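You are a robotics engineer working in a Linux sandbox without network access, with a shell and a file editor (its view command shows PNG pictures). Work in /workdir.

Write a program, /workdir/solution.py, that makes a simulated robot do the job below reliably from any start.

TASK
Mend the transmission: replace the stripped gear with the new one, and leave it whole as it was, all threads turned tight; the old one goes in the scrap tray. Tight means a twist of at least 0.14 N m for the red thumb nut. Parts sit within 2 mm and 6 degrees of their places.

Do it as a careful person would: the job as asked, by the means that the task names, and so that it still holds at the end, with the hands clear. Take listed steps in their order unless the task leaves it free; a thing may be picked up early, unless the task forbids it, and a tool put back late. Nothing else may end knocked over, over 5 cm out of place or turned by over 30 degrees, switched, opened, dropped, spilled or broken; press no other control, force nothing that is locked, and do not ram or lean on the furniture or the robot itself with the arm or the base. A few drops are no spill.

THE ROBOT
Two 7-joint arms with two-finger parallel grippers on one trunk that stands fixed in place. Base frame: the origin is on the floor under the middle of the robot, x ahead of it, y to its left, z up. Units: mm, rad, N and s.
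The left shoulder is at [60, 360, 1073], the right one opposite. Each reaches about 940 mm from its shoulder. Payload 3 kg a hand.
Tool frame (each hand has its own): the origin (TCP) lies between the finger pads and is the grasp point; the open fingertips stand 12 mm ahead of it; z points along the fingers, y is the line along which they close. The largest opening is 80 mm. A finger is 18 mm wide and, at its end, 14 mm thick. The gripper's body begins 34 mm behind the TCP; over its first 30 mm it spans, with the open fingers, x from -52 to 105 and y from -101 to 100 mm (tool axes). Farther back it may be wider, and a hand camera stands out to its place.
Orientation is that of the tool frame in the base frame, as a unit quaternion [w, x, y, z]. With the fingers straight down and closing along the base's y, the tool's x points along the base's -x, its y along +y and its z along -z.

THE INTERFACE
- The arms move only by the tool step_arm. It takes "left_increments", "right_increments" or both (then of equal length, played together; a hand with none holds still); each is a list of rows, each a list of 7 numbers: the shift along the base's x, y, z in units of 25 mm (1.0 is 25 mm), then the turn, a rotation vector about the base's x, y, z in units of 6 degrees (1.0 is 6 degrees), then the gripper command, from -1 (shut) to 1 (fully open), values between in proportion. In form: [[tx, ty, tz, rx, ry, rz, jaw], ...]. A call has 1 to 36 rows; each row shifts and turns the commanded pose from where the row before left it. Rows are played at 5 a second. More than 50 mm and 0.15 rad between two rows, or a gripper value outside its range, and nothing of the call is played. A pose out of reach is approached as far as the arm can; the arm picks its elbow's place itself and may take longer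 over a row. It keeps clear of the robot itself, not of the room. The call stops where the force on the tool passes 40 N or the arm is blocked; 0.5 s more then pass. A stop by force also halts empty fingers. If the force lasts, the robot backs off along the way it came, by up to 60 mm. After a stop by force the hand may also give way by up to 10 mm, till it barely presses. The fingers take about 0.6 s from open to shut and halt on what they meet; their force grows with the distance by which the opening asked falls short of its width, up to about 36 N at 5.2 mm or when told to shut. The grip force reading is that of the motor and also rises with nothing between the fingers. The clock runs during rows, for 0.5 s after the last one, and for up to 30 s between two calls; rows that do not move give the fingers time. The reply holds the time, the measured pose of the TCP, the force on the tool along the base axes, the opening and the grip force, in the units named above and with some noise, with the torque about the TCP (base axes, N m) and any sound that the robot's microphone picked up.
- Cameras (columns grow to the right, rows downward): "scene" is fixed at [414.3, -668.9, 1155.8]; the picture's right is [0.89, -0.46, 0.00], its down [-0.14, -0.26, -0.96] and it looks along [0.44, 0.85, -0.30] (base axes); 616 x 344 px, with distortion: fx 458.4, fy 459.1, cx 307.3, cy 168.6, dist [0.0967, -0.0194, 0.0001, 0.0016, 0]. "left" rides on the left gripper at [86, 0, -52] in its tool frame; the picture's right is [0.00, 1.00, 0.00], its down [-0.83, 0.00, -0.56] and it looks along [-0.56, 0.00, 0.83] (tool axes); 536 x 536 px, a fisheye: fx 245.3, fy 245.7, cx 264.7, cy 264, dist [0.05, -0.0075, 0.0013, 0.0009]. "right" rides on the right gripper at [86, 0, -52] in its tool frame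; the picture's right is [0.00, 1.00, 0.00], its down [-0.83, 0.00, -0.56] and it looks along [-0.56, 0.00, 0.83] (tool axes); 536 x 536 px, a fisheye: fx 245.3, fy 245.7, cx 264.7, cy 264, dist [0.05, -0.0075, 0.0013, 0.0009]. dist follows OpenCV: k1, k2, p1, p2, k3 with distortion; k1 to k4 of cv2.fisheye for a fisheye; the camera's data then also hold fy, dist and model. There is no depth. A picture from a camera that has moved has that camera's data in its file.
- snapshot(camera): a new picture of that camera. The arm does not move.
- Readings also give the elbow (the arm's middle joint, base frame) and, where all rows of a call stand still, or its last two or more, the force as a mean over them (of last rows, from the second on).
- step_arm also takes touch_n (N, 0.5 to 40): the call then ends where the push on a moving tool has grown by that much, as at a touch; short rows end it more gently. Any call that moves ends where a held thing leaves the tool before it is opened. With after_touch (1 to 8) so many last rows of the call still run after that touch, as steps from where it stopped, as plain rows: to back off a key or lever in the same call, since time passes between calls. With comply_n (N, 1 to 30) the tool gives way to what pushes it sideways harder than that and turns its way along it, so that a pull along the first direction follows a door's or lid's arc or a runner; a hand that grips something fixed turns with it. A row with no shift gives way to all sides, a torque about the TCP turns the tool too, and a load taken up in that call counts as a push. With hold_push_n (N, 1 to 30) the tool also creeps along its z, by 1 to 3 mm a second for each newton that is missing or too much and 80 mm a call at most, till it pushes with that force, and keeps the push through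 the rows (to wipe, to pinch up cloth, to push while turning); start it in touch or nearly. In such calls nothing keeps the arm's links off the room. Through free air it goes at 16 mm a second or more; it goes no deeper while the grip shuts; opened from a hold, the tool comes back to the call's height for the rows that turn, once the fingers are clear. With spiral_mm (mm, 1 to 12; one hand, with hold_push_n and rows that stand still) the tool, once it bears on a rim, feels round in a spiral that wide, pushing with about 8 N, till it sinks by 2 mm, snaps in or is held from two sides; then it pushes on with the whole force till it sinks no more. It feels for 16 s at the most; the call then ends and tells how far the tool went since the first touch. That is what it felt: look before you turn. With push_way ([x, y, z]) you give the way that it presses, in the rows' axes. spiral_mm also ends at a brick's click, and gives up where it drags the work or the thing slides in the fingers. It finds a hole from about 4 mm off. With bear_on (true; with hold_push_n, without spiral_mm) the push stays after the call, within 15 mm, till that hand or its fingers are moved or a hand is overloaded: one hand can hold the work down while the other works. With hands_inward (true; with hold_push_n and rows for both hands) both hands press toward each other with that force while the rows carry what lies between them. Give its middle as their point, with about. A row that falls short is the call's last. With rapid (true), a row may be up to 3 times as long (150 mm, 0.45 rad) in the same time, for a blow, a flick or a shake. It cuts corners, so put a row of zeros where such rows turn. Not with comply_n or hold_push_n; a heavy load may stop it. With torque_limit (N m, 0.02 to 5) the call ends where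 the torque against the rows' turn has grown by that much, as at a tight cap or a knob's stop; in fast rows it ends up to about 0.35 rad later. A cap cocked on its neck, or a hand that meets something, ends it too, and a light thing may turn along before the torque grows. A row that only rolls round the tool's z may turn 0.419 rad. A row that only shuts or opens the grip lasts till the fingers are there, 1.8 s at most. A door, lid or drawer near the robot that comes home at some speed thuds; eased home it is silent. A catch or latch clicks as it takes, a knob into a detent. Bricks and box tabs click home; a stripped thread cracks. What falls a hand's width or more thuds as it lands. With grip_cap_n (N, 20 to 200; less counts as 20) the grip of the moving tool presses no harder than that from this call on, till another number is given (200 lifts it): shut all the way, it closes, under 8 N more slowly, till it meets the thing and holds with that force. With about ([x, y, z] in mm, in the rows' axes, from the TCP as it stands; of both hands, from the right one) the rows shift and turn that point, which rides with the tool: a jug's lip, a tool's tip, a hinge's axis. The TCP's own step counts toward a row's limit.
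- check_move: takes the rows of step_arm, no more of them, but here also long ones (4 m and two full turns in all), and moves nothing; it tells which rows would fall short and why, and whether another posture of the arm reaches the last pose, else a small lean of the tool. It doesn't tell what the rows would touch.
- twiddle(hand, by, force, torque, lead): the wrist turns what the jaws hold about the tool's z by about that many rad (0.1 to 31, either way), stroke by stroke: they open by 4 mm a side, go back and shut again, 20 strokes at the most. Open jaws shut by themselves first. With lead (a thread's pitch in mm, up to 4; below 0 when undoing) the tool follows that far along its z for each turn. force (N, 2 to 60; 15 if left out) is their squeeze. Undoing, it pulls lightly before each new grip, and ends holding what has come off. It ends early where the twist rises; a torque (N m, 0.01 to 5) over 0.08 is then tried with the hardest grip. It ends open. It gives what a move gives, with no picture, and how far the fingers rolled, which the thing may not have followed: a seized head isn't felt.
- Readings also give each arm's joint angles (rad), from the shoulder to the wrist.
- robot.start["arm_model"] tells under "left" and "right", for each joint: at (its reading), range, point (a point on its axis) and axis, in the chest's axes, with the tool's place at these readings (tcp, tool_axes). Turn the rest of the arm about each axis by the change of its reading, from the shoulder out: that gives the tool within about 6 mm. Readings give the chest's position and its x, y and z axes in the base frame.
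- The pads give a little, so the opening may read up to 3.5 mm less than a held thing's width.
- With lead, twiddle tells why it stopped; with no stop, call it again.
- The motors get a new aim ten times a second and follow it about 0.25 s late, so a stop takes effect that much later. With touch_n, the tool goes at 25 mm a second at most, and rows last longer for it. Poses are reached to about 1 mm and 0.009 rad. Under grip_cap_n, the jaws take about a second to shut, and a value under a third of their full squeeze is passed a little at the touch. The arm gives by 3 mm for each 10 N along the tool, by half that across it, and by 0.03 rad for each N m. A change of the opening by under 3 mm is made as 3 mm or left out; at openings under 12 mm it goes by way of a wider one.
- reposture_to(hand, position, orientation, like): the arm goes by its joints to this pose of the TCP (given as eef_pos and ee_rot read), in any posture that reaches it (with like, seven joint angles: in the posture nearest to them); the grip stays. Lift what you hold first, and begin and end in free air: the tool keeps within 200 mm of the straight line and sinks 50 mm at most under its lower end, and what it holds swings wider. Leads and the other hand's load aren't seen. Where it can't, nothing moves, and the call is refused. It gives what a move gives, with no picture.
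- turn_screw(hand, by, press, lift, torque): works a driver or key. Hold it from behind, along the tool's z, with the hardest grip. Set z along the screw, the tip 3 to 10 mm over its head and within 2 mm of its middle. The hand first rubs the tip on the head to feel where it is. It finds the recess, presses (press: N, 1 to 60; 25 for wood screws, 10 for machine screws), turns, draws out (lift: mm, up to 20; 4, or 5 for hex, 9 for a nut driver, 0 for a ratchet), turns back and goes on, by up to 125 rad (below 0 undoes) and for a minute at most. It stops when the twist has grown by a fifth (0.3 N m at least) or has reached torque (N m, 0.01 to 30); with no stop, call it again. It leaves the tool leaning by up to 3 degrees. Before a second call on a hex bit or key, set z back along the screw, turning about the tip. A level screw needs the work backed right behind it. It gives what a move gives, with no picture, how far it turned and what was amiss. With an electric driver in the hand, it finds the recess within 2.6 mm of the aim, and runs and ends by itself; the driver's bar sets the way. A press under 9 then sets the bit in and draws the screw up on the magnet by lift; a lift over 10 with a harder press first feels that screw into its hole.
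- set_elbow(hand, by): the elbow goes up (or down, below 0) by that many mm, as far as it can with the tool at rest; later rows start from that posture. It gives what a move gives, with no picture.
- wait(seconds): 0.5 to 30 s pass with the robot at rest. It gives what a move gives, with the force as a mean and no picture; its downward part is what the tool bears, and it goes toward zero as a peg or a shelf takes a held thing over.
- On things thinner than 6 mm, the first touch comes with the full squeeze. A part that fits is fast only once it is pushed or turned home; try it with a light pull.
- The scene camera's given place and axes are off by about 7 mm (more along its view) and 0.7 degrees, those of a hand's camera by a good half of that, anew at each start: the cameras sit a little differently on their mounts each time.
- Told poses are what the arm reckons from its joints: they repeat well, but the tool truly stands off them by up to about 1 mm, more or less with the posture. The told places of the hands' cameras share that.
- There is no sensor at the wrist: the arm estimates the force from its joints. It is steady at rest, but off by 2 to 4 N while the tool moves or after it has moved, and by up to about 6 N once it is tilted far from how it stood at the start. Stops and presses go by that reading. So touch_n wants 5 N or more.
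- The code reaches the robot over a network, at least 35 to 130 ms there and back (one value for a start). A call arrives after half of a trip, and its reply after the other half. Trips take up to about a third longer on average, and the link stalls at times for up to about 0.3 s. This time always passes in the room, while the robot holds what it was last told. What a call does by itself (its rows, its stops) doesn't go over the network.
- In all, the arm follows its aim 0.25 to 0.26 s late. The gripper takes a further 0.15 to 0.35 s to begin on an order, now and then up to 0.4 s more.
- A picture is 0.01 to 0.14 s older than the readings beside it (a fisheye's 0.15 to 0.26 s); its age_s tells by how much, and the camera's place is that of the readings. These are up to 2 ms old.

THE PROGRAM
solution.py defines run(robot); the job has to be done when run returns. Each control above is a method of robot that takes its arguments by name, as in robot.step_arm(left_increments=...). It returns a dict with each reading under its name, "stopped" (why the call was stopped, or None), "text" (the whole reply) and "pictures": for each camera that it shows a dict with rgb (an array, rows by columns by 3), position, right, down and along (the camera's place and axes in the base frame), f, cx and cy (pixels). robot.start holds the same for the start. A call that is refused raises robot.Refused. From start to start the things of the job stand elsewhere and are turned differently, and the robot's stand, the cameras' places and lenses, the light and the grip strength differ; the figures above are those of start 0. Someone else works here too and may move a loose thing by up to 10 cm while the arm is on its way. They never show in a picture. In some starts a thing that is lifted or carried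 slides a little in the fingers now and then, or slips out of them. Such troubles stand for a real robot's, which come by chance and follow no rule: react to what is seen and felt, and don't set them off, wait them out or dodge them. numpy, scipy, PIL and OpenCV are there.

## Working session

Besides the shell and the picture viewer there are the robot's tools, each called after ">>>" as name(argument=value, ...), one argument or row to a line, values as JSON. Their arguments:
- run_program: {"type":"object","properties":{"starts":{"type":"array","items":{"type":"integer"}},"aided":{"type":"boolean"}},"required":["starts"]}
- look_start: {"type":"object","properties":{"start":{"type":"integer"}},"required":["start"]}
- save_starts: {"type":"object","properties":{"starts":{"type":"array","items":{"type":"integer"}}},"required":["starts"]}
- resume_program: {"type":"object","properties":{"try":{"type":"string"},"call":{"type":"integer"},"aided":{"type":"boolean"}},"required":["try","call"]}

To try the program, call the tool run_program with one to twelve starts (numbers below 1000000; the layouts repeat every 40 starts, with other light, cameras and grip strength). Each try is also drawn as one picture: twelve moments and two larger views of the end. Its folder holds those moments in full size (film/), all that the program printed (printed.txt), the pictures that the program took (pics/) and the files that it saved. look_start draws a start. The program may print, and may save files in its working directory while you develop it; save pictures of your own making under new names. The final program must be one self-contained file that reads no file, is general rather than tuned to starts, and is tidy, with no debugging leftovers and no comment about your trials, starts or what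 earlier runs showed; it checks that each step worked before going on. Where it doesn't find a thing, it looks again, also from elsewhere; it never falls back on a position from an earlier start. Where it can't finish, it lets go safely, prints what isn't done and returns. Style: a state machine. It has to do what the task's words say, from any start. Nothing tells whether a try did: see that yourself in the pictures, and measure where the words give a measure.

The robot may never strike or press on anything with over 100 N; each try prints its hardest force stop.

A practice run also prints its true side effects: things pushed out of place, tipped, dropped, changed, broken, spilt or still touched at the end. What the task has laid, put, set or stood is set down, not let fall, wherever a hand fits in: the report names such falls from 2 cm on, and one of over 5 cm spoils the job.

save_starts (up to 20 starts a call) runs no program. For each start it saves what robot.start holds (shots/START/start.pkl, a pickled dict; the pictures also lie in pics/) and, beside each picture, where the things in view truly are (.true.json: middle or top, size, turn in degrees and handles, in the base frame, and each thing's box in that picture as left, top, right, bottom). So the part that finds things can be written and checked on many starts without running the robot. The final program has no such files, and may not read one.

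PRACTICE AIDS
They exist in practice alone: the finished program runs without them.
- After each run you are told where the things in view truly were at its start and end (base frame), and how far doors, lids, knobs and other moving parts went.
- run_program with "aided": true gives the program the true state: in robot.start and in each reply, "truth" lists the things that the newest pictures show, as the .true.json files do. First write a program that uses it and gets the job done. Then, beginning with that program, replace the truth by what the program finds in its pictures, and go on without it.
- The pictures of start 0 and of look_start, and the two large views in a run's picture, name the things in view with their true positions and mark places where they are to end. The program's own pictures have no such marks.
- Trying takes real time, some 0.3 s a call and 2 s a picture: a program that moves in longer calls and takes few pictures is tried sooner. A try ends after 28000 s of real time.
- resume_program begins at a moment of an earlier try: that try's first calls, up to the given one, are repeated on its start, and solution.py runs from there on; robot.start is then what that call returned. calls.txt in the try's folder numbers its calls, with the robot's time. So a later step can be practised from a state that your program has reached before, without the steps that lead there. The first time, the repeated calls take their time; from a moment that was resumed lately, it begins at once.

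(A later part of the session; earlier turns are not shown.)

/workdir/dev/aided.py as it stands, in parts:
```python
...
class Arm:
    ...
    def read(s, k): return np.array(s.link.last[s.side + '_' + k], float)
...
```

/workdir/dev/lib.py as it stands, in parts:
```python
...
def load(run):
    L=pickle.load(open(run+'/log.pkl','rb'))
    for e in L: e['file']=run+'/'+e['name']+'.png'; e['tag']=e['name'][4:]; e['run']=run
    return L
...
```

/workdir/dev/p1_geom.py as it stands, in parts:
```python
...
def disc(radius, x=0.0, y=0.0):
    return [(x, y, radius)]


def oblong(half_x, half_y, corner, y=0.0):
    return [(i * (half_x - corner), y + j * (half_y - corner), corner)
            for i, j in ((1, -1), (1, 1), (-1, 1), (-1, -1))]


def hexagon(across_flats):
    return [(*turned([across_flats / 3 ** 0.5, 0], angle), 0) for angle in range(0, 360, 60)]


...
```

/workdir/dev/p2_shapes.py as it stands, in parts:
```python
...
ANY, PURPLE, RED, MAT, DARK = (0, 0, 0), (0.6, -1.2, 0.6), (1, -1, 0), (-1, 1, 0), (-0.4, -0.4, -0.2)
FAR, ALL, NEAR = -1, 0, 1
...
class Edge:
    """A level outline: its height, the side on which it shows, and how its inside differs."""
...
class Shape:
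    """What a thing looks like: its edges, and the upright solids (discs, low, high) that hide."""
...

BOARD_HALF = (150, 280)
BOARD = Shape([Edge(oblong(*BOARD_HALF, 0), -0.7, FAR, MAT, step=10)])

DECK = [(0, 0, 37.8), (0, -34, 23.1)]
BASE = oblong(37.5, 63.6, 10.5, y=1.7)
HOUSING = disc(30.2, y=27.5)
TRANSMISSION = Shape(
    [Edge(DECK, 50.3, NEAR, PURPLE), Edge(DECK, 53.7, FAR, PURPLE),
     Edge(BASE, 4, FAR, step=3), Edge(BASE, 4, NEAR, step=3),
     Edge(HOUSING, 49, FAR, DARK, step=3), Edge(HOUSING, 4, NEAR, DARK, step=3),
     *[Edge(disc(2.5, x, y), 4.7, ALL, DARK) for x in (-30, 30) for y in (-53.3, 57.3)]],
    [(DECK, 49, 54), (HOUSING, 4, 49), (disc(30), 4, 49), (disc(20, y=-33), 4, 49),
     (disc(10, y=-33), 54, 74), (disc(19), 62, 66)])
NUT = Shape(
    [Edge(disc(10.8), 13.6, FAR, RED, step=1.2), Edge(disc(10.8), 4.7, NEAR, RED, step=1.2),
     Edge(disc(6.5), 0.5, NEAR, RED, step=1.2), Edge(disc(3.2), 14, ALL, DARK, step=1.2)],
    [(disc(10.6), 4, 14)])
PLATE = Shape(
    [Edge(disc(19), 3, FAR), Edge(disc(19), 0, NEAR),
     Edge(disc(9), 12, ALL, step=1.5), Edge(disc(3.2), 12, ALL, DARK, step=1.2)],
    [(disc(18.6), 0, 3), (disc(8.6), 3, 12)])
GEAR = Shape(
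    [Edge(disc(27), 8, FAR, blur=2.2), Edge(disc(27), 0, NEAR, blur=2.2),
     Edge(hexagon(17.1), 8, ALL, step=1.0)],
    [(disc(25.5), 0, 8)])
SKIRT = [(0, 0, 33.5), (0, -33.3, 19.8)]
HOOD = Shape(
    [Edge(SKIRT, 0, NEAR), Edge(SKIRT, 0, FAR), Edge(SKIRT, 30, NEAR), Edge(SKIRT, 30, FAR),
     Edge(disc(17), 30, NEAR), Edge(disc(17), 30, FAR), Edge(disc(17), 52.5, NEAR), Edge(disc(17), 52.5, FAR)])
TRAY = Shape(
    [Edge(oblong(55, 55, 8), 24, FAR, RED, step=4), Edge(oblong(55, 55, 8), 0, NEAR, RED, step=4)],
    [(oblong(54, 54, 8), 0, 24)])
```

```bash
cd /workdir && cat dev/t3.py dev/t4.py dev/dims.py dev/mont.py; ls runs/021_start3 | head -130 | tr '\n' ' '; ls start0/pics
```

```text
from lib import *
out={}
for run in RUNS:
    L=load(run);out[run]={};B=np.array([*(np.array(L[0]['T']['box']['centre'][:2])+(5,-2)),748,0])
    for side in('left','right'):
        es=[e for e in L if e['side']==side and e['tag'].startswith('cal')]
        if es:
            f,b,q=calibrate([view(e,np.zeros(6)) for e in es],B+[3,-4,0,1]);out[run][side]=f;print(run[5:],side[0],f,b-B,round(q,2))
pickle.dump(out,open('dev/fix0.pkl','wb'))
from lib import *
import time
L=load('runs/021_start8');ims=[]
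def one(tag,k,half,i=-1):
    e=[e for e in L if e['tag']==tag][i];v=view(e);p0=true(e,k);t0=time.time()
    p,q=fit([v],SH()[k],p0,np.array([3,3,.3,5 if k in('box','hood','new','old','tray') else .01]),scene(e,k));print(tag,k,p-p0,round(q,2),round(time.time()-t0,2))
    ims.append(draw(v,SH()[k],p,scene(e,k),half,200/half))
one('cal1','box',100);one('over_old','box',110,0);one('above_nut','box',110);one('near_hood','box',110,0)
one('near_nut','nut',40);one('entry_nut','nut',40);one('near_plate','plate',50);one('entry_plate','plate',50)
one('near_new','new',75);one('entry_new','new',75);one('over_hood','hood',90);one('entry_hood','hood',120)
mont(ims,'m.png',4)
from lib import *
import random
names=sys.argv[1].split(',') if len(sys.argv)>1 else None
def basis(shape,idx):
    """columns: (label, 3D displacement per point)"""
    out=[];P=shape.points[idx];Nn=shape.normals[idx];ow=shape.owner[idx]
    for j,e in enumerate(shape.edges):
        m=(ow==j)[:,None]*1.0;d=np.array(e.discs,float);lab='%d:z%g,s%d,r%g'%(j,e.z,e.side,d[0,2])
        out.append((lab+' dz',m*UP))
        if len(d)==2:
            s=np.clip(((P[:,1]-d[0,2]*Nn[:,1])/(d[1,1]+(d[1,2]-d[0,2])*Nn[:,1])),0,1)[:,None]
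            out+=[(lab+' r0',m*(1-s)*Nn),(lab+' r1',m*s*Nn),(lab+' y1',m*s*np.array([0,1,0]))]
        elif len(d)==4:
            out+=[(lab+' hx',m*np.sign(P[:,:1])*[1,0,0]),(lab+' hy',m*np.sign(P[:,1:2]-2)*[0,1,0]),(lab+' y',m*np.array([0,1,0])),(lab+' corner',m*Nn*(1-abs(Nn[:,:1])-abs(Nn[:,1:2])))]
        else:
            out.append((lab+' r',m*Nn))
            if len(d)==1 and d[0,1]: out.append((lab+' y',m*np.array([0,1,0])))
            if len(d)==1 and d[0,0]: out.append((lab+' x',m*np.array([1,0,0])))
    return out
shapes=SH();key={k:('new' if k=='old' else k) for k in shapes}
labels=[(k,l) for k in shapes if k!='old' for l,_ in basis(shapes[k],np.arange(3))];col={l:i for i,l in enumerate(labels)}
H=np.zeros((len(labels),)*2);g=np.zeros(len(labels));stat={};cams={}
random.seed(0)
for run in RUNS:
    L=load(run);B=np.array([*(np.array(L[0]['T']['box']['centre'][:2])+(5,-2)),748,0])
    for e in L:
        if not e['tag'].startswith(('cal','near','entry','grip','over','hoodview','above')): continue
        fix=FIX[run][e['side']].copy();v=view(e);ks=[k for k in shapes if k in e['T'] and NAME[k] in e['seen'] and e['T'][k]['tilt']<2]
        hood_on='hood' in ks and gap(true(e,'hood'),true(e,'box'))<9
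        held=e['tag'].split('_')[-1] if e['tag'].startswith(('entry','grip','above')) else None
        ks=[k for k in ks if (gap(true(e,k),v.place)<190) and k!='old' and not(hood_on and k in('new','plate','nut','hood') and k!=held and gap(true(e,k),true(e,'box'))<9)]
        p0={k:true(e,k) for k in ks};pose={k:p0[k].copy() for k in ks};x=fix.copy()
        for k in ks:
            if k=='hood' and k!=held: p0[k][2]=pose[k][2]=748
        for reach in(5,3,2):
            v.correct(x);tr={k:Trace(v,shapes[k],pose[k],scene(e,k)) for k in ks};tr['B']=Trace(v,BOARD,B,scene(e,None)+[(TRAY,true(e,'tray'))] if 'tray' in e['T'] else []);pose['B']=B
            rows=[];rs=[];ws=[];gl=[];own=[]
            for k,t in tr.items():
                if len(t.index)<5: continue
                t.measure(pose[k],reach);r=t.misses(pose[k]);J=np.zeros((len(r),6+4*len(ks)));G=np.zeros((len(r),len(labels)))
                for i in range(6):
                    d=np.zeros(6);d[i]=.01;v.correct(x+d);J[:,i]=(t.misses(pose[k])-r)/.01
                v.correct(x)
                if k!='B':
                    for i in range(4):
                        d=np.zeros(4);d[i]=.01;J[:,6+4*ks.index(k)+i]=(t.misses(pose[k]+d)-r)/.01
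                    if reach==2:
                        P=t.points.copy()
                        for l,D in basis(shapes[k],t.index):
                            t.points=P+.01*D;G[:,col[(key[k],l)]]=(t.misses(pose[k])-r)/.01
                        t.points=P
                        for j in np.unique(shapes[k].owner[t.index]):
                            m=shapes[k].owner[t.index]==j;stat.setdefault((k,j),[]).append(np.c_[r[m],t.strength[m]])
                rows.append(J);rs.append(r);ws.append(t.strength/(1+(r/(.4*reach))**2)/.3**2*(.05 if k in('hood','tray') else 1));gl.append(G)
            if not rows: break
            J=np.concatenate(rows);r=np.concatenate(rs);w=np.concatenate(ws);G=np.concatenate(gl)
            sig=np.r_[[.4]*3,[.08]*3,np.array([[.15,.15,.2 if k==held else .03,.3] for k in ks]).ravel()]
            off=np.r_[x-fix,np.array([pose[k]-p0[k] for k in ks]).ravel()]
            A=J.T@(J*w[:,None])+np.diag(1/sig**2);b=J.T@(w*r)+off/sig**2
            d=-np.linalg.solve(A,b);x=x+d[:6]
            for i,k in enumerate(ks): pose[k]=pose[k]+d[6+4*i:10+4*i]
        else:
            C=G.T@(J*w[:,None]);H+=G.T@(G*w[:,None])-C@np.linalg.solve(A,C.T);g+=G.T@(w*r)-C@np.linalg.solve(A,b)
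            cams[e['file']]=x
pickle.dump(cams,open('dev/cams.pkl','wb'))
d=-np.linalg.solve(H+np.eye(len(H))*20,g)
for k in shapes:
    if k=='old' or (names and k not in names): continue
    for j,e in enumerate(shapes[k].edges):
        s=np.concatenate(stat.get((k,j),[np.zeros((1,2))]));ls=[(l,d[i]) for i,(kk,l) in enumerate(labels) if kk==k and l.startswith('%d:'%j)]
        print(k,ls[0][0].split()[0],' '.join('%s %+.2f'%(l.split()[1],x) for l,x in ls),'| n',len(s),'mad %.2f str %.2f'%(np.median(abs(s[:,0])),s[:,1].mean()))
import sys,cv2,numpy as np
def mont(files,out,cols=3,scale=1.0,crop=None):
    ims=[]
    for f in files:
        im=cv2.imread(f) if isinstance(f,str) else f
        if crop: im=im[crop[1]:crop[3],crop[0]:crop[2]]
        if scale!=1: im=cv2.resize(im,None,fx=scale,fy=scale,interpolation=cv2.INTER_CUBIC if scale>1 else cv2.INTER_AREA)
        im=im.copy()
        if isinstance(f,str): cv2.putText(im,'/'.join(f.split('/')[-2:]),(3,14),0,0.45,(0,255,255),1)
        ims.append(im)
    h=max(i.shape[0] for i in ims);w=max(i.shape[1] for i in ims)
    rows=(len(ims)+cols-1)//cols
    M=np.zeros((rows*h,cols*w,3),np.uint8)
    for k,i in enumerate(ims): M[k//cols*h:k//cols*h+i.shape[0],k%cols*w:k%cols*w+i.shape[1]]=i
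    cv2.imwrite(out,M)
if __name__=='__main__':
    mont(sys.argv[4:],sys.argv[1],int(sys.argv[2]),float(sys.argv[3]))
000_calA.png 001_cal0.png 002_cal1.png 003_cal2.png 004_cal3.png 005_cal4.png 006_touch.png 007_over_hood.png 008_near_hood.png 009_grip_hood.png 010_lift_hood.png 011_up_hood.png 012_carried_hood.png 013_low_hood.png 014_let_hood.png 015_left_hood.png 016_hoodview.png 017_hoodview.png 018_over_nut.png 019_near_nut.png 020_undoing.png 021_undoing.png 022_off_nut.png 023_lift_nut.png 024_up_nut.png 025_carried_nut.png 026_low_nut.png 027_let_nut.png 028_left_nut.png 029_over_plate.png 030_near_plate.png 031_grip_plate.png 032_lift_plate.png 033_up_plate.png 034_carried_plate.png 035_low_plate.png 036_let_plate.png 037_left_plate.png 038_over_old.png 039_near_old.png 040_grip_old.png 041_lift_old.png 042_up_old.png 043_tray_old.png 044_carried_old.png 045_low_old.png 046_let_old.png 047_left_old.png 048_calA.png 049_cal0.png 050_cal1.png 051_cal2.png 052_cal3.png 053_cal4.png 054_over_new.png 055_near_new.png 056_grip_new.png 057_lift_new.png 058_up_new.png 059_carried_new.png 060_low_new.png 061_let_new.png 062_left_new.png 063_over_new.png 064_near_new.png 065_grip_new.png 066_lift_new.png 067_up_new.png 068_above_new.png 069_entry_new.png 070_spiral_new.png 071_let_new.png 072_left_new.png 073_over_plate.png 074_near_plate.png 075_grip_plate.png 076_lift_plate.png 077_up_plate.png 078_above_plate.png 079_entry_plate.png 080_let_plate.png 081_left_plate.png 082_over_nut.png 083_near_nut.png 084_grip_nut.png 085_lift_nut.png 086_up_nut.png 087_above_nut.png 088_entry_nut.png 089_doing.png 090_doing.png 091_doing.png 092_left_nut.png 093_over_hood.png 094_near_hood.png 095_grip_hood.png 096_lift_hood.png 097_up_hood.png 098_above_hood.png 099_entry_hood.png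 100_let_hood.png 101_left_hood.png 102_end.png calls.txt film film.png log.pkl pics printed.txt solution.py 000_left.json
000_left.png
000_right.json
000_right.png
000_scene.json
000_scene.png
```

View /workdir/start0/pics/000_scene.png

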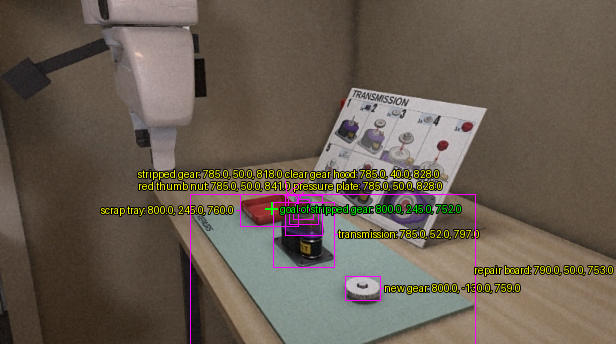

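View /workdir/start0/pics/000_left.png

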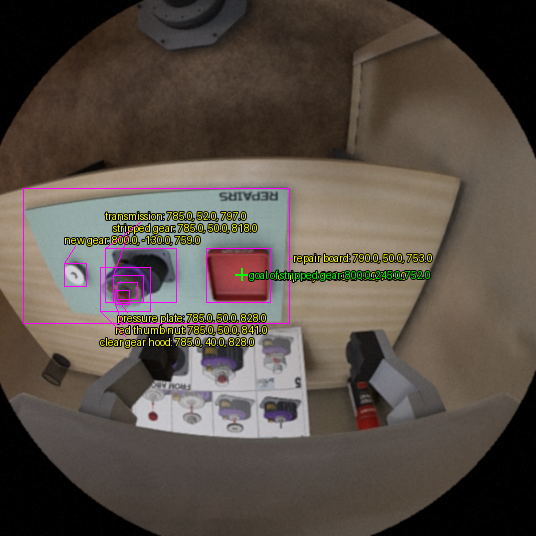

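```bash
cd /workdir && python3 dev/mont.py m.png 4 0.75 runs/021_start3/{000_calA,002_cal1,005_cal4,007_over_hood,016_hoodview,018_over_nut,038_over_old,054_over_new,068_above_new,082_over_nut,093_over_hood,099_entry_hood}.png
```

```text
(no output)
```

View /workdir/m.png

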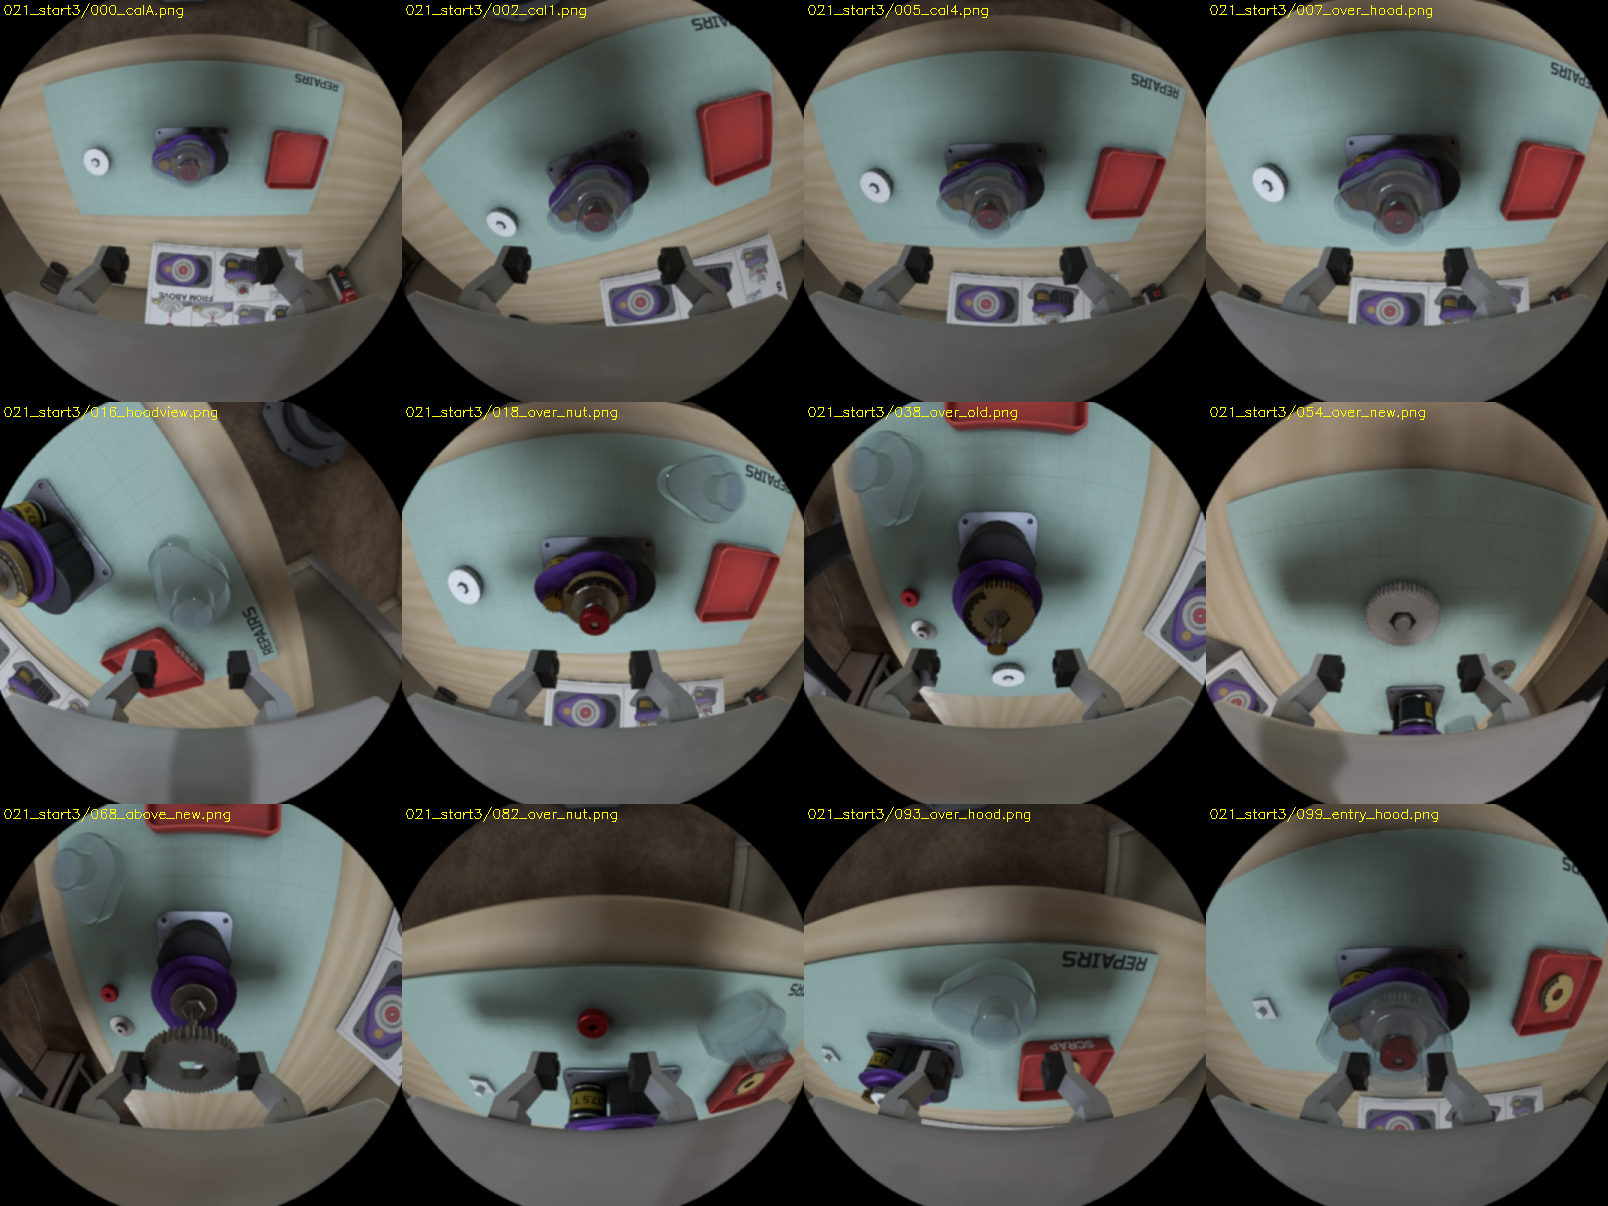

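```bash
cd /workdir && python3 - <<'E'
import re
s=open('dev/p2_shapes.py').read()
a=s.index('BOARD_HALF')
s=s[:a]+'''BOARD_HALF = (150, 280)
BOARD = Shape([Edge(oblong(*BOARD_HALF, 0), -1.0, FAR, MAT, step=10)])

DECK = [(0, 0, 37.8), (0, -34.3, 23.1)]
DECK_FOOT = [(0, 0, 37.4), (0, -34.3, 22.7)]
BASE = oblong(37.35, 63.45, 11.4, y=1.7)
HOUSING = disc(30.1, y=27.5)
TRANSMISSION = Shape(
    [Edge(DECK_FOOT, 50.3, NEAR, PURPLE), Edge(DECK, 53.7, FAR, PURPLE),
     Edge(BASE, 4, FAR, step=3), Edge(BASE, 4, NEAR, step=3),
     Edge(HOUSING, 49, FAR, DARK, step=3), Edge(HOUSING, 4, NEAR, DARK, step=3),
     *[Edge(disc(2.5, x, y), 4.7, ALL, DARK) for x in (-30, 30) for y in (-53.3, 57.3)]],
    [(DECK, 49, 54), (HOUSING, 4, 49), (disc(30), 4, 49), (disc(20, y=-33), 4, 49),
     (disc(10, y=-33), 54, 74), (disc(19), 62, 66)])
NUT = Shape(
    [Edge(disc(10.7), 13.6, FAR, RED, step=1.2), Edge(disc(10.55), 4.7, NEAR, RED, step=1.2),
     Edge(disc(3.2), 14, ALL, DARK, step=1.2)],
    [(disc(10.4), 4, 14)])
PLATE = Shape(
    [Edge(disc(18.85), 3, FAR), Edge(disc(18.85), 0, NEAR),
     Edge(disc(9), 12, ALL, step=1.5), Edge(disc(3.2), 12, ALL, DARK, step=1.2)],
    [(disc(18.5), 0, 3), (disc(8.6), 3, 12)])
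GEAR = Shape(
    [Edge(disc(27), 8, FAR, blur=2.2), Edge(disc(27.3), 0, NEAR, blur=2.2),
     Edge(hexagon(17.4), 8, ALL, step=1.0)],
    [(disc(25.5), 0, 8)])
SKIRT = [(0, 0, 33.5), (0, -33.3, 19.8)]
HOOD = Shape(
    [Edge(SKIRT, 0, NEAR), Edge(SKIRT, 0, FAR), Edge(SKIRT, 30, NEAR), Edge(SKIRT, 30, FAR),
     Edge(disc(17), 30, NEAR), Edge(disc(17), 30, FAR), Edge(disc(17), 52.5, NEAR), Edge(disc(17), 52.5, FAR)])
TRAY = Shape(
    [Edge(oblong(55, 55, 8), 24, FAR, RED, step=4), Edge(oblong(53, 53, 8), 0, NEAR, RED, step=4)],
    [(oblong(52, 52, 8), 0, 24)])
'''
open('dev/p2_shapes.py','w').write(s)
E
python3 dev/t3.py | tail -30; python3 dev/dims.py
```

```text
020_start0 l [ 1.65  0.25 -4.88 -0.25  0.24  0.17] [-0.7   1.67  0.   -0.15] 0.94
020_start0 r [ 1.41  0.22  4.86 -0.14  0.04  0.02] [ 1.09  0.22  0.   -0.53] 0.92
020_start1 l [-1.57 -2.34  4.34  0.27 -0.24 -0.16] [0.86 2.21 0.   0.01] 0.93
020_start1 r [-0.27  0.79  4.48  0.18  0.1   0.07] [-0.7   0.26  0.   -0.12] 0.92
021_start10 l [-3.85  0.52 -0.38 -0.62 -0.19 -0.12] [-1.54  1.35  0.   -0.31] 0.7
021_start10 r [-2.58 -2.17 -5.6   0.02  0.19  0.12] [ 1.06  1.41  0.   -0.17] 0.89
021_start11 l [-2.14  0.22  8.03  0.29 -0.2  -0.12] [-0.67 -0.68  0.   -0.16] 0.8
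021_start11 r [ 2.13  2.33  1.27  0.24 -0.09 -0.08] [ 0.3  -0.24  0.    0.06] 0.93
021_start12 l [-0.05  4.    0.05 -0.11  0.2   0.14] [ 0.44 -1.34  0.    0.09] 0.92
021_start12 r [ 2.28 -1.08  4.36 -0.08 -0.05 -0.03] [-0.91 -0.29  0.   -0.16] 0.92
021_start13 l [ 6.62  0.32 -0.41 -0.28 -0.43 -0.3 ] [-0.95 -0.22  0.   -0.09] 0.95
021_start13 r [-1.12 -0.8  -7.84 -0.08 -0.22 -0.15] [-0.16 -0.63  0.    0.25] 0.81
021_start3 l [ 4.08  1.66 -4.67 -0.15  0.17  0.11] [0.62 0.23 0.   0.15] 0.94
021_start3 r [ 2.99 -0.46 -3.72  0.04  0.09  0.06] [ 0.27 -2.23  0.    0.01] 0.87
021_start31 l [-0.18 -3.48  3.91  0.13  0.27  0.19] [0.34 1.96 0.   0.22] 0.71
021_start31 r [-0.02 -2.39  3.81  0.11  0.14  0.09] [ 1.04  0.02  0.   -0.23] 0.94
021_start4 l [ 1.46 -4.    1.78  0.09  0.02  0.02] [-0.91 -1.96  0.   -0.15] 0.91
021_start4 r [-2.12 -3.1  -0.97 -0.1  -0.35 -0.23] [-0.1   0.62  0.   -0.13] 0.93
021_start5 l [ 1.07 -0.98 -0.05  0.01 -0.36 -0.25] [ 0.53 -0.85  0.    0.34] 0.9
021_start5 r [  0.51   2.6  -10.11  -0.04  -0.18  -0.13] [-0.58  0.62  0.   -0.18] 0.9
021_start6 l [-2.05 -2.12  0.95  0.3  -0.04 -0.03] [0.35 0.93 0.   0.02] 0.94
021_start6 r [ 1.65  3.17 -4.67 -0.21 -0.01 -0.01] [0.14 0.43 0.   0.71] 0.93
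021_start7 r [ 0.96 -1.93 -3.79 -0.15 -0.31 -0.21] [ 0.21  0.53  0.   -0.27] 0.93
021_start8 l [-1.91 -0.87 -4.67 -0.01 -0.17 -0.12] [0.71 0.94 0.   0.58] 0.88
021_start8 r [ 1.64  2.66 -1.72 -0.12  0.05  0.03] [-0.37 -0.88  0.   -0.12] 0.9
021_start9 l [ 0.1   0.89  2.23 -0.11  0.23  0.16] [-0.97 -1.57  0.    0.09] 0.94
021_start9 r [4.71 2.39 3.55 0.01 0.11 0.07] [ 0.28 -0.72  0.   -0.05] 0.94
box 0:z50.3,s1,r37.4 dz -0.14 r0 -0.17 r1 -0.09 y1 -0.24 | n 10041 mad 0.28 str 1.00
box 1:z53.7,s-1,r37.8 dz -0.18 r0 +0.03 r1 +0.14 y1 -0.05 | n 19752 mad 0.29 str 0.87
box 2:z4,s-1,r11.4 dz +0.46 hx -0.07 hy +0.04 y -0.21 corner +0.56 | n 10484 mad 0.50 str 0.94
box 3:z4,s1,r11.4 dz -0.45 hx -0.08 hy -0.02 y +0.23 corner +0.23 | n 14642 mad 0.31 str 0.98
box 4:z49,s-1,r30.1 dz -0.24 r -0.09 y -0.03 | n 7365 mad 0.25 str 0.99
box 5:z4,s1,r30.1 dz +0.35 r +0.04 y -0.23 | n 4989 mad 0.57 str 0.84
box 6:z4.7,s0,r2.5 dz -0.12 r -0.01 y -0.01 x +0.14 | n 4395 mad 0.20 str 1.00
box 7:z4.7,s0,r2.5 dz +0.06 r +0.01 y -0.20 x +0.04 | n 3927 mad 0.18 str 1.00
box 8:z4.7,s0,r2.5 dz +0.20 r +0.00 y +0.14 x +0.34 | n 1228 mad 0.27 str 1.00
box 9:z4.7,s0,r2.5 dz +0.25 r -0.06 y -0.10 x +0.10 | n 859 mad 0.16 str 0.97
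nut 0:z13.6,s-1,r10.7 dz -0.16 r -0.02 | n 10046 mad 0.20 str 1.00
nut 1:z4.7,s1,r10.55 dz -0.30 r -0.15 | n 7915 mad 0.32 str 0.97
nut 2:z14,s0,r3.2 dz -0.08 r -0.01 | n 6170 mad 0.34 str 0.98
plate 0:z3,s-1,r18.85 dz +0.00 r -0.02 | n 6139 mad 0.27 str 0.93
plate 1:z0,s1,r18.85 dz +0.22 r -0.21 | n 6634 mad 0.57 str 0.95
plate 2:z12,s0,r9 dz +0.09 r -0.06 | n 9031 mad 0.51 str 0.91
plate 3:z12,s0,r3.2 dz +0.04 r +0.03 | n 4085 mad 0.48 str 0.90
new 0:z8,s-1,r27 dz +0.05 r +0.02 | n 6343 mad 0.21 str 0.96
new 1:z0,s1,r27.3 dz +0.33 r +0.24 | n 5943 mad 0.48 str 0.69
new 2:z8,s0,r0 dz +0.13 r +0.08 | n 8089 mad 0.22 str 0.93
hood 0:z0,s1,r33.5 dz +0.15 r0 +0.20 r1 -0.55 y1 -0.42 | n 16317 mad 0.61 str 0.58
hood 1:z0,s-1,r33.5 dz -0.76 r0 +0.17 r1 +0.35 y1 +0.22 | n 23323 mad 1.18 str 0.33
hood 2:z30,s1,r33.5 dz -0.06 r0 +0.05 r1 -0.04 y1 -0.12 | n 15186 mad 0.90 str 0.74
hood 3:z30,s-1,r33.5 dz -1.04 r0 +0.12 r1 -0.86 y1 -0.48 | n 17984 mad 1.17 str 0.75
hood 4:z30,s1,r17 dz -0.70 r -0.36 | n 8098 mad 0.88 str 0.49
hood 5:z30,s-1,r17 dz -0.82 r +0.16 | n 8858 mad 0.96 str 0.39
hood 6:z52.5,s1,r17 dz -0.22 r -0.00 | n 7229 mad 0.87 str 0.66
hood 7:z52.5,s-1,r17 dz -0.20 r -0.03 | n 7163 mad 0.50 str 0.84
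tray 0:z24,s-1,r8 dz -0.66 hx -0.08 hy -0.25 y +0.13 corner +0.30 | n 1659 mad 0.48 str 1.00
tray 1:z0,s1,r8 dz +0.76 hx +0.18 hy -0.10 y +0.04 corner +0.06 | n 1988 mad 0.59 str 0.96
```

```bash
cd /workdir && python3 dev/mont.py m.png 3 1.0 runs/021_start3/{043_tray_old,045_low_old,047_left_old}.png runs/021_start8/{*_over_hood,*_near_plate}.png
```

```text
(no output)
```

View /workdir/m.png

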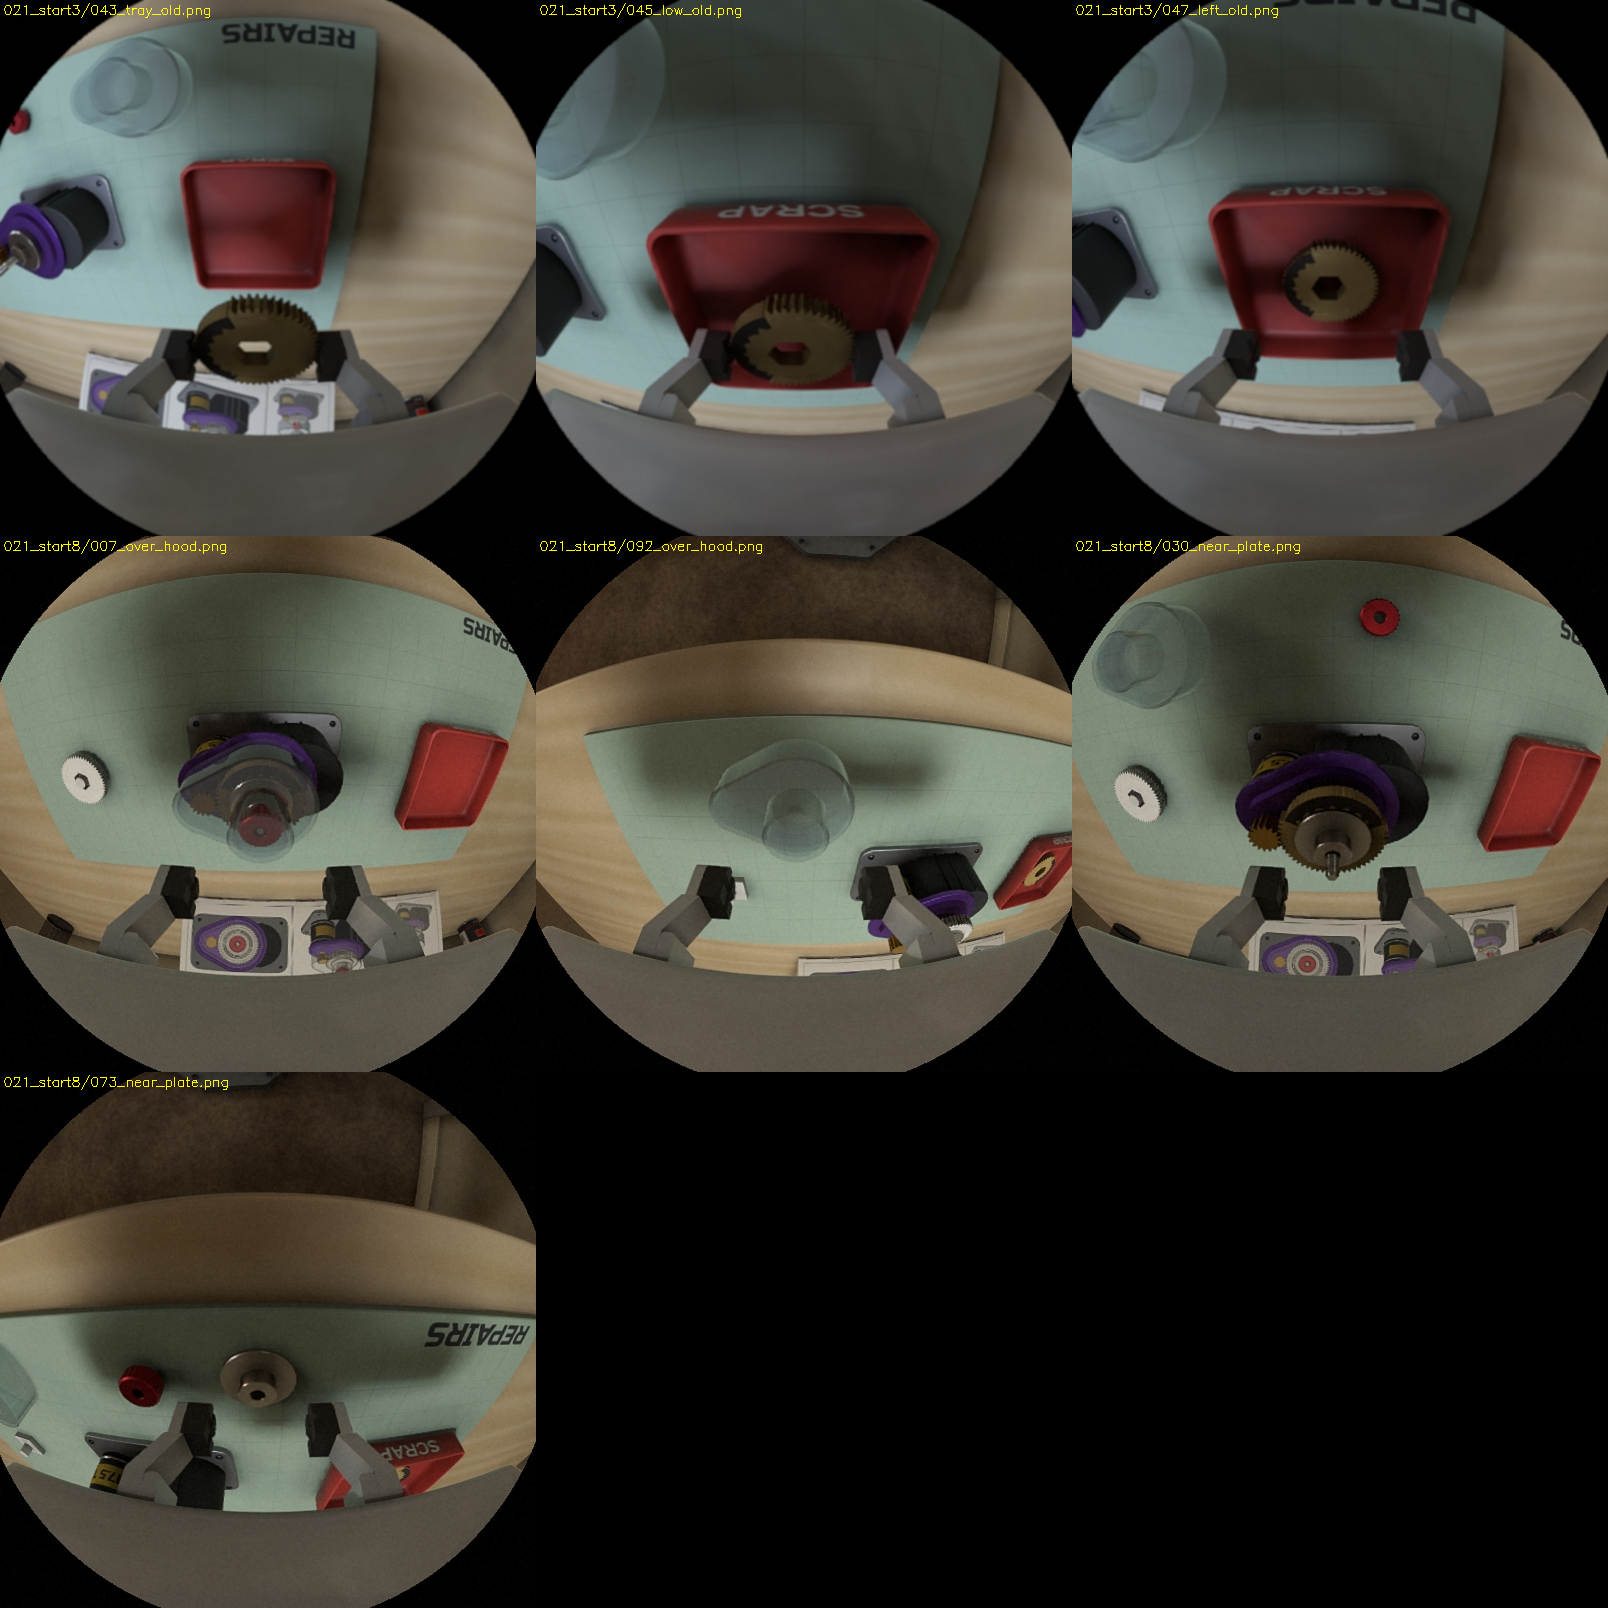

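```bash
cd /workdir && grep -h -E "MOVED|HEARD|TROUBLE|left the tool" runs/02[01]*/printed.txt | grep -v -E "pop|snap" | cut -c1-200 | sort | uniq | head -40; python3 - <<'E'
import pickle,numpy as np
for i in range(0,40,3):
    s=pickle.load(open(f'shots/{i}/start.pkl','rb'))
    print(i,s['left_eef_pos'],s['right_eef_pos'],s['left_ee_rot'],s['chest position'],list(s['pictures']))
print(list(s), list(s['pictures']['left']))
E
```

```text
    if np.linalg.norm(d) > 3.1: print('   MOVED', k, d, 'yaw', s.T[k]['yaw'], t['yaw'], 'tilt', t['tilt'], 'at', tag, r['time'])
   HEARD thud t 403.8 call 192
   HEARD thud t 658.6 call 289
   MOVE left [629.9 -35.2 880. ] err [ 0.1  0.9 -0.6] stopped in row 7 (left hand): the held thing left the tool; the commanded pose is now the measured one False
   MOVE right [ 735. -101.  909.] err [-54.3 -62.9  -2. ] stopped in row 4 (right hand): the held thing left the tool; the commanded pose is now the measured one False
   MOVED box [-2.  3.  0.] yaw -90.0 -90.0 tilt 0 at spiral_new 435.2 call 205
   MOVED box [-4. -3.  0.] yaw -90.0 -91.0 tilt 0 at spiral_plate 440.0 call 235
   MOVED new [-4. -3.  0.] yaw -90.0 -90.0 tilt 0 at spiral_plate 440.0 call 235
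   MOVED old [14. 51.  0.] yaw 179.0 179.0 tilt 0 at over_old 365.1 call 152
TROUBLE lost hood 658.6
TROUBLE lost new 409.8
TROUBLE lost plate 403.8
0 [615.7, 288.9, 1063.8] [488.2, -208.6, 1048.1] [0.0, 0.0, 1.0, 0.0] [-0.0, -0.1, 1073.1] ['scene', 'right', 'left']
3 [561.2, 267.3, 1092.2] [656.7, -217.6, 1068.5] [0.0, 0.0, 1.0, 0.0] [0.0, 0.1, 1073.0] ['scene', 'right', 'left']
6 [523.9, 139.3, 1106.1] [495.5, -209.1, 1022.8] [0.0, 0.0, 1.0, 0.0] [0.1, -0.0, 1073.2] ['scene', 'right', 'left']
9 [508.9, 225.3, 1098.3] [462.7, -227.3, 1078.0] [0.0, 0.0, 1.0, 0.0] [-0.0, -0.0, 1073.1] ['scene', 'right', 'left']
12 [576.7, 116.8, 1063.2] [558.9, -362.6, 1091.7] [0.0, 0.0, 1.0, -0.001] [0.1, 0.0, 1073.0] ['scene', 'right', 'left']
15 [524.2, 208.5, 1066.4] [608.5, -317.9, 1010.4] [0.0, 0.001, 1.0, 0.0] [-0.2, -0.1, 1072.9] ['scene', 'right', 'left']
18 [570.7, 227.6, 1114.0] [561.8, -336.1, 1057.7] [0.0, 0.0, 1.0, 0.0] [0.0, -0.1, 1073.3] ['scene', 'right', 'left']
21 [634.5, 190.6, 1107.2] [517.1, -310.1, 1094.3] [0.001, 0.001, 1.0, 0.0] [-0.0, -0.3, 1073.0] ['scene', 'right', 'left']
24 [527.3, 145.8, 1095.6] [583.5, -368.5, 1033.8] [0.0, 0.0, 1.0, 0.0] [0.0, -0.2, 1073.1] ['scene', 'right', 'left']
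27 [507.7, 130.7, 1097.6] [466.4, -327.4, 1099.9] [0.0, 0.0, 1.0, 0.0] [0.0, -0.1, 1073.0] ['scene', 'right', 'left']
30 [636.6, 200.7, 1091.5] [498.0, -259.2, 1112.8] [0.0, 0.0, 1.0, 0.0] [-0.1, 0.1, 1072.9] ['scene', 'right', 'left']
33 [533.2, 142.1, 1045.4] [549.2, -268.0, 1083.2] [0.0, -0.001, 1.0, 0.0] [0.1, -0.1, 1073.0] ['scene', 'right', 'left']
36 [599.7, 243.5, 1111.0] [660.9, -209.2, 1040.5] [0.0, 0.0, 1.0, 0.0] [-0.1, -0.0, 1072.9] ['scene', 'right', 'left']
39 [586.0, 224.0, 1068.4] [617.0, -251.0, 1074.7] [0.0, 0.0, 1.0, 0.0] [-0.1, 0.2, 1073.0] ['scene', 'right', 'left']
['stopped', 'text', 'time', 'left_eef_pos', 'left_ee_rot', 'left_ft_force', 'left_torque', 'left_gripper_width', 'left_grasp_force', 'left_joint angles', 'left_elbow', 'right_eef_pos', 'right_ee_rot', 'right_ft_force', 'right_torque', 'right_gripper_width', 'right_grasp_force', 'right_joint angles', 'right_elbow', 'chest position', 'chest axes', 'pictures', 'arm_model'] ['position', 'right', 'down', 'along', 'f', 'cx', 'cy', 'fy', 'dist', 'model', 'age_s', 'rgb']
```

```bash
cd /workdir && f=$(grep -l "lost new" runs/02[01]*/printed.txt); echo $f; tail -22 $f | cut -c1-220
```

```text
runs/020_start0/printed.txt
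  File "solution.py", line 109, in inhand
    if abs(a.width - PART[k][4]) > 3: raise Trouble('lost ' + k)
                                      ^^^^^^^^^^^^^^^^^^^^^^^^^^
<run_path>.Trouble: lost new

During handling of the above exception, another exception occurred:

Traceback (most recent call last):
  File "solution.py", line 253, in run
    a.jaws(80); a.move([*a.pos[:2], 930]); j.look(a, 'trouble'); a.move([*j.N(), 930], 0); j.look(a, 'trouble')
                                           ~~~~~~^^^^^^^^^^^^^^
  File "solution.py", line 94, in look
    s.upd(r, tag)
    ~~~~~^^^^^^^^
  File "solution.py", line 86, in upd
    if np.linalg.norm(d) > 3.1: print('   MOVED', k, d, 'yaw', s.T[k]['yaw'], t['yaw'], 'tilt', t['tilt'], 'at', tag, r['time'])
                                                                                                                      ~^^^^^^^^
KeyError: 'time'
```

```bash
cd /workdir && grep -v "^  File\|^    " runs/020_start0/printed.txt | tail -22 | cut -c1-200 | head -16; ls runs/020_start0 | tail -14 | tr '\n' ' '; grep -h "inhand grip\|inhand lift" runs/02*/printed.txt | awk '{print $3, $(NF-4)}' | sort | awk '{a[$1]=a[$1]" "$2} END{for(k in a) print k, a[k]}' | cut -c1-420
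```

```text
  inhand carried new [ 0.2 -0.3 12.6] dyaw -179.9 tilt 1 w 53.4 t 379.7 call 172
   MOVE right [ 673. -150.  783.] err [0.4 0.3 4.8] None False
  inhand low new [ 0.5  0.5 13.8] dyaw 179.7 tilt 2 w 53.4 t 381.8 call 174
  set new [ 0.7  0.6 27.3] True
  lies new [673.0, -149.0, 752.0] -180.0 0
   MOVE left [ 673. -149.  779.] err [0.2 0.2 9.2] None False
   MOVE left [ 673. -149.  779.] err [ 0.4 -0.3  8.7] None False
   MOVE left [ 673. -149.  779.] err [ 0.1 -0.5  8.9] stopped in row 2 (left hand): the force on the tool passed its limit at 42 N (the readings are from after the stop); the commanded pose is now the
   MOVE left [ 673. -149.  779.] err [ 1.4 -0.7  9.5] None False
  blocked new [ 0.9 -0.9 27.7]
   MOVE left [ 673. -149.  761.] err [ 1.8 -1.7 25.5] None False
   MOVE left [ 673. -149.  761.] err [ 1.5 -0.9 25.9] stopped in row 2 (left hand): the force on the tool passed its limit at 50 N (the readings are from after the stop); the commanded pose is now the
   MOVE left [ 673. -149.  761.] err [ 1.9 -1.4 26.1] stopped in row 4 (left hand): the force on the tool passed its limit at 41 N (the readings are from after the stop); the commanded pose is now the
  inhand grip new [ 2.6  0.5 37.1] dyaw 179.4 tilt 0 w 0.0 t 409.8 call 195
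TROUBLE lost new 409.8
Traceback (most recent call last):
060_low_new.png 061_let_new.png 062_left_new.png 063_over_new.png 064_near_new.png 065_grip_new.png 066_trouble.png calls.txt film film.png log.pkl pics printed.txt solution.py nut  20.6 20.9 20.9 20.9 20.9 21.0 21.0 21.0 21.1 21.1 21.1 21.1 21.1 21.1 21.1 21.1 21.1 21.1 21.1 21.1 21.1 21.1 21.1 21.1 21.2 21.2 21.2 21.2 21.2 21.2 21.2 21.2 21.3 21.3 21.3 21.3 21.3 21.3
new  0.0 53.2 53.2 53.3 53.3 53.3 53.3 53.3 53.3 53.4 53.4 53.4 53.4 53.4 53.4 53.4 53.4 53.4 53.4 53.4 53.4 53.4 53.4 53.4 53.4 53.5 53.5 53.5 53.5 53.6 53.6
plate  16.8 16.8 16.8 16.8 17.0 17.0 17.0 17.0 17.0 17.0 17.0 17.0 17.0 17.0 17.0 17.0 17.0 17.0 17.0 17.0 17.0 17.0 17.0 17.0 17.0 17.0 17.0 17.0 17.1 17.1 17.1 17.1 17.1 17.1 17.1 17.1 17.1 17.1 17.1 17.1 17.1 17.1 17.1 17.1 17.1 17.1 17.1 17.1 17.1 17.1 17.1 17.1 17.1 17.1
old  52.8 52.9 53.0 53.0 53.1 53.1 53.2 53.2 53.2 53.2 53.2 53.2 53.2 53.2 53.3 53.3 53.3 53.3 53.3 53.3 53.3 53.3 53.3 53.3 53.3 53.3 53.4 53.4 53.4 53.4 53.4 53.4 53.4 53.4 53.4 53.4 53.4 53.4 53.4 53.4 53.4 53.4 53.4 53.4 53.4 53.4 53.5 53.5
hood  33.8 33.8 33.8 33.8 33.8 33.8 33.8 33.8 33.8 33.8 33.8 33.8 33.8 33.8 33.9 33.9 33.9 33.9 33.9 33.9 33.9 33.9 33.9 33.9 33.9 33.9 33.9 33.9 33.9 33.9 33.9 33.9 33.9 33.9 34.0 34.0 34.0 34.0 34.0 34.0 34.0 34.0 34.0 34.0 34.0 34.0 34.0 34.0 34.0 34.0 34.1 34.1
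```

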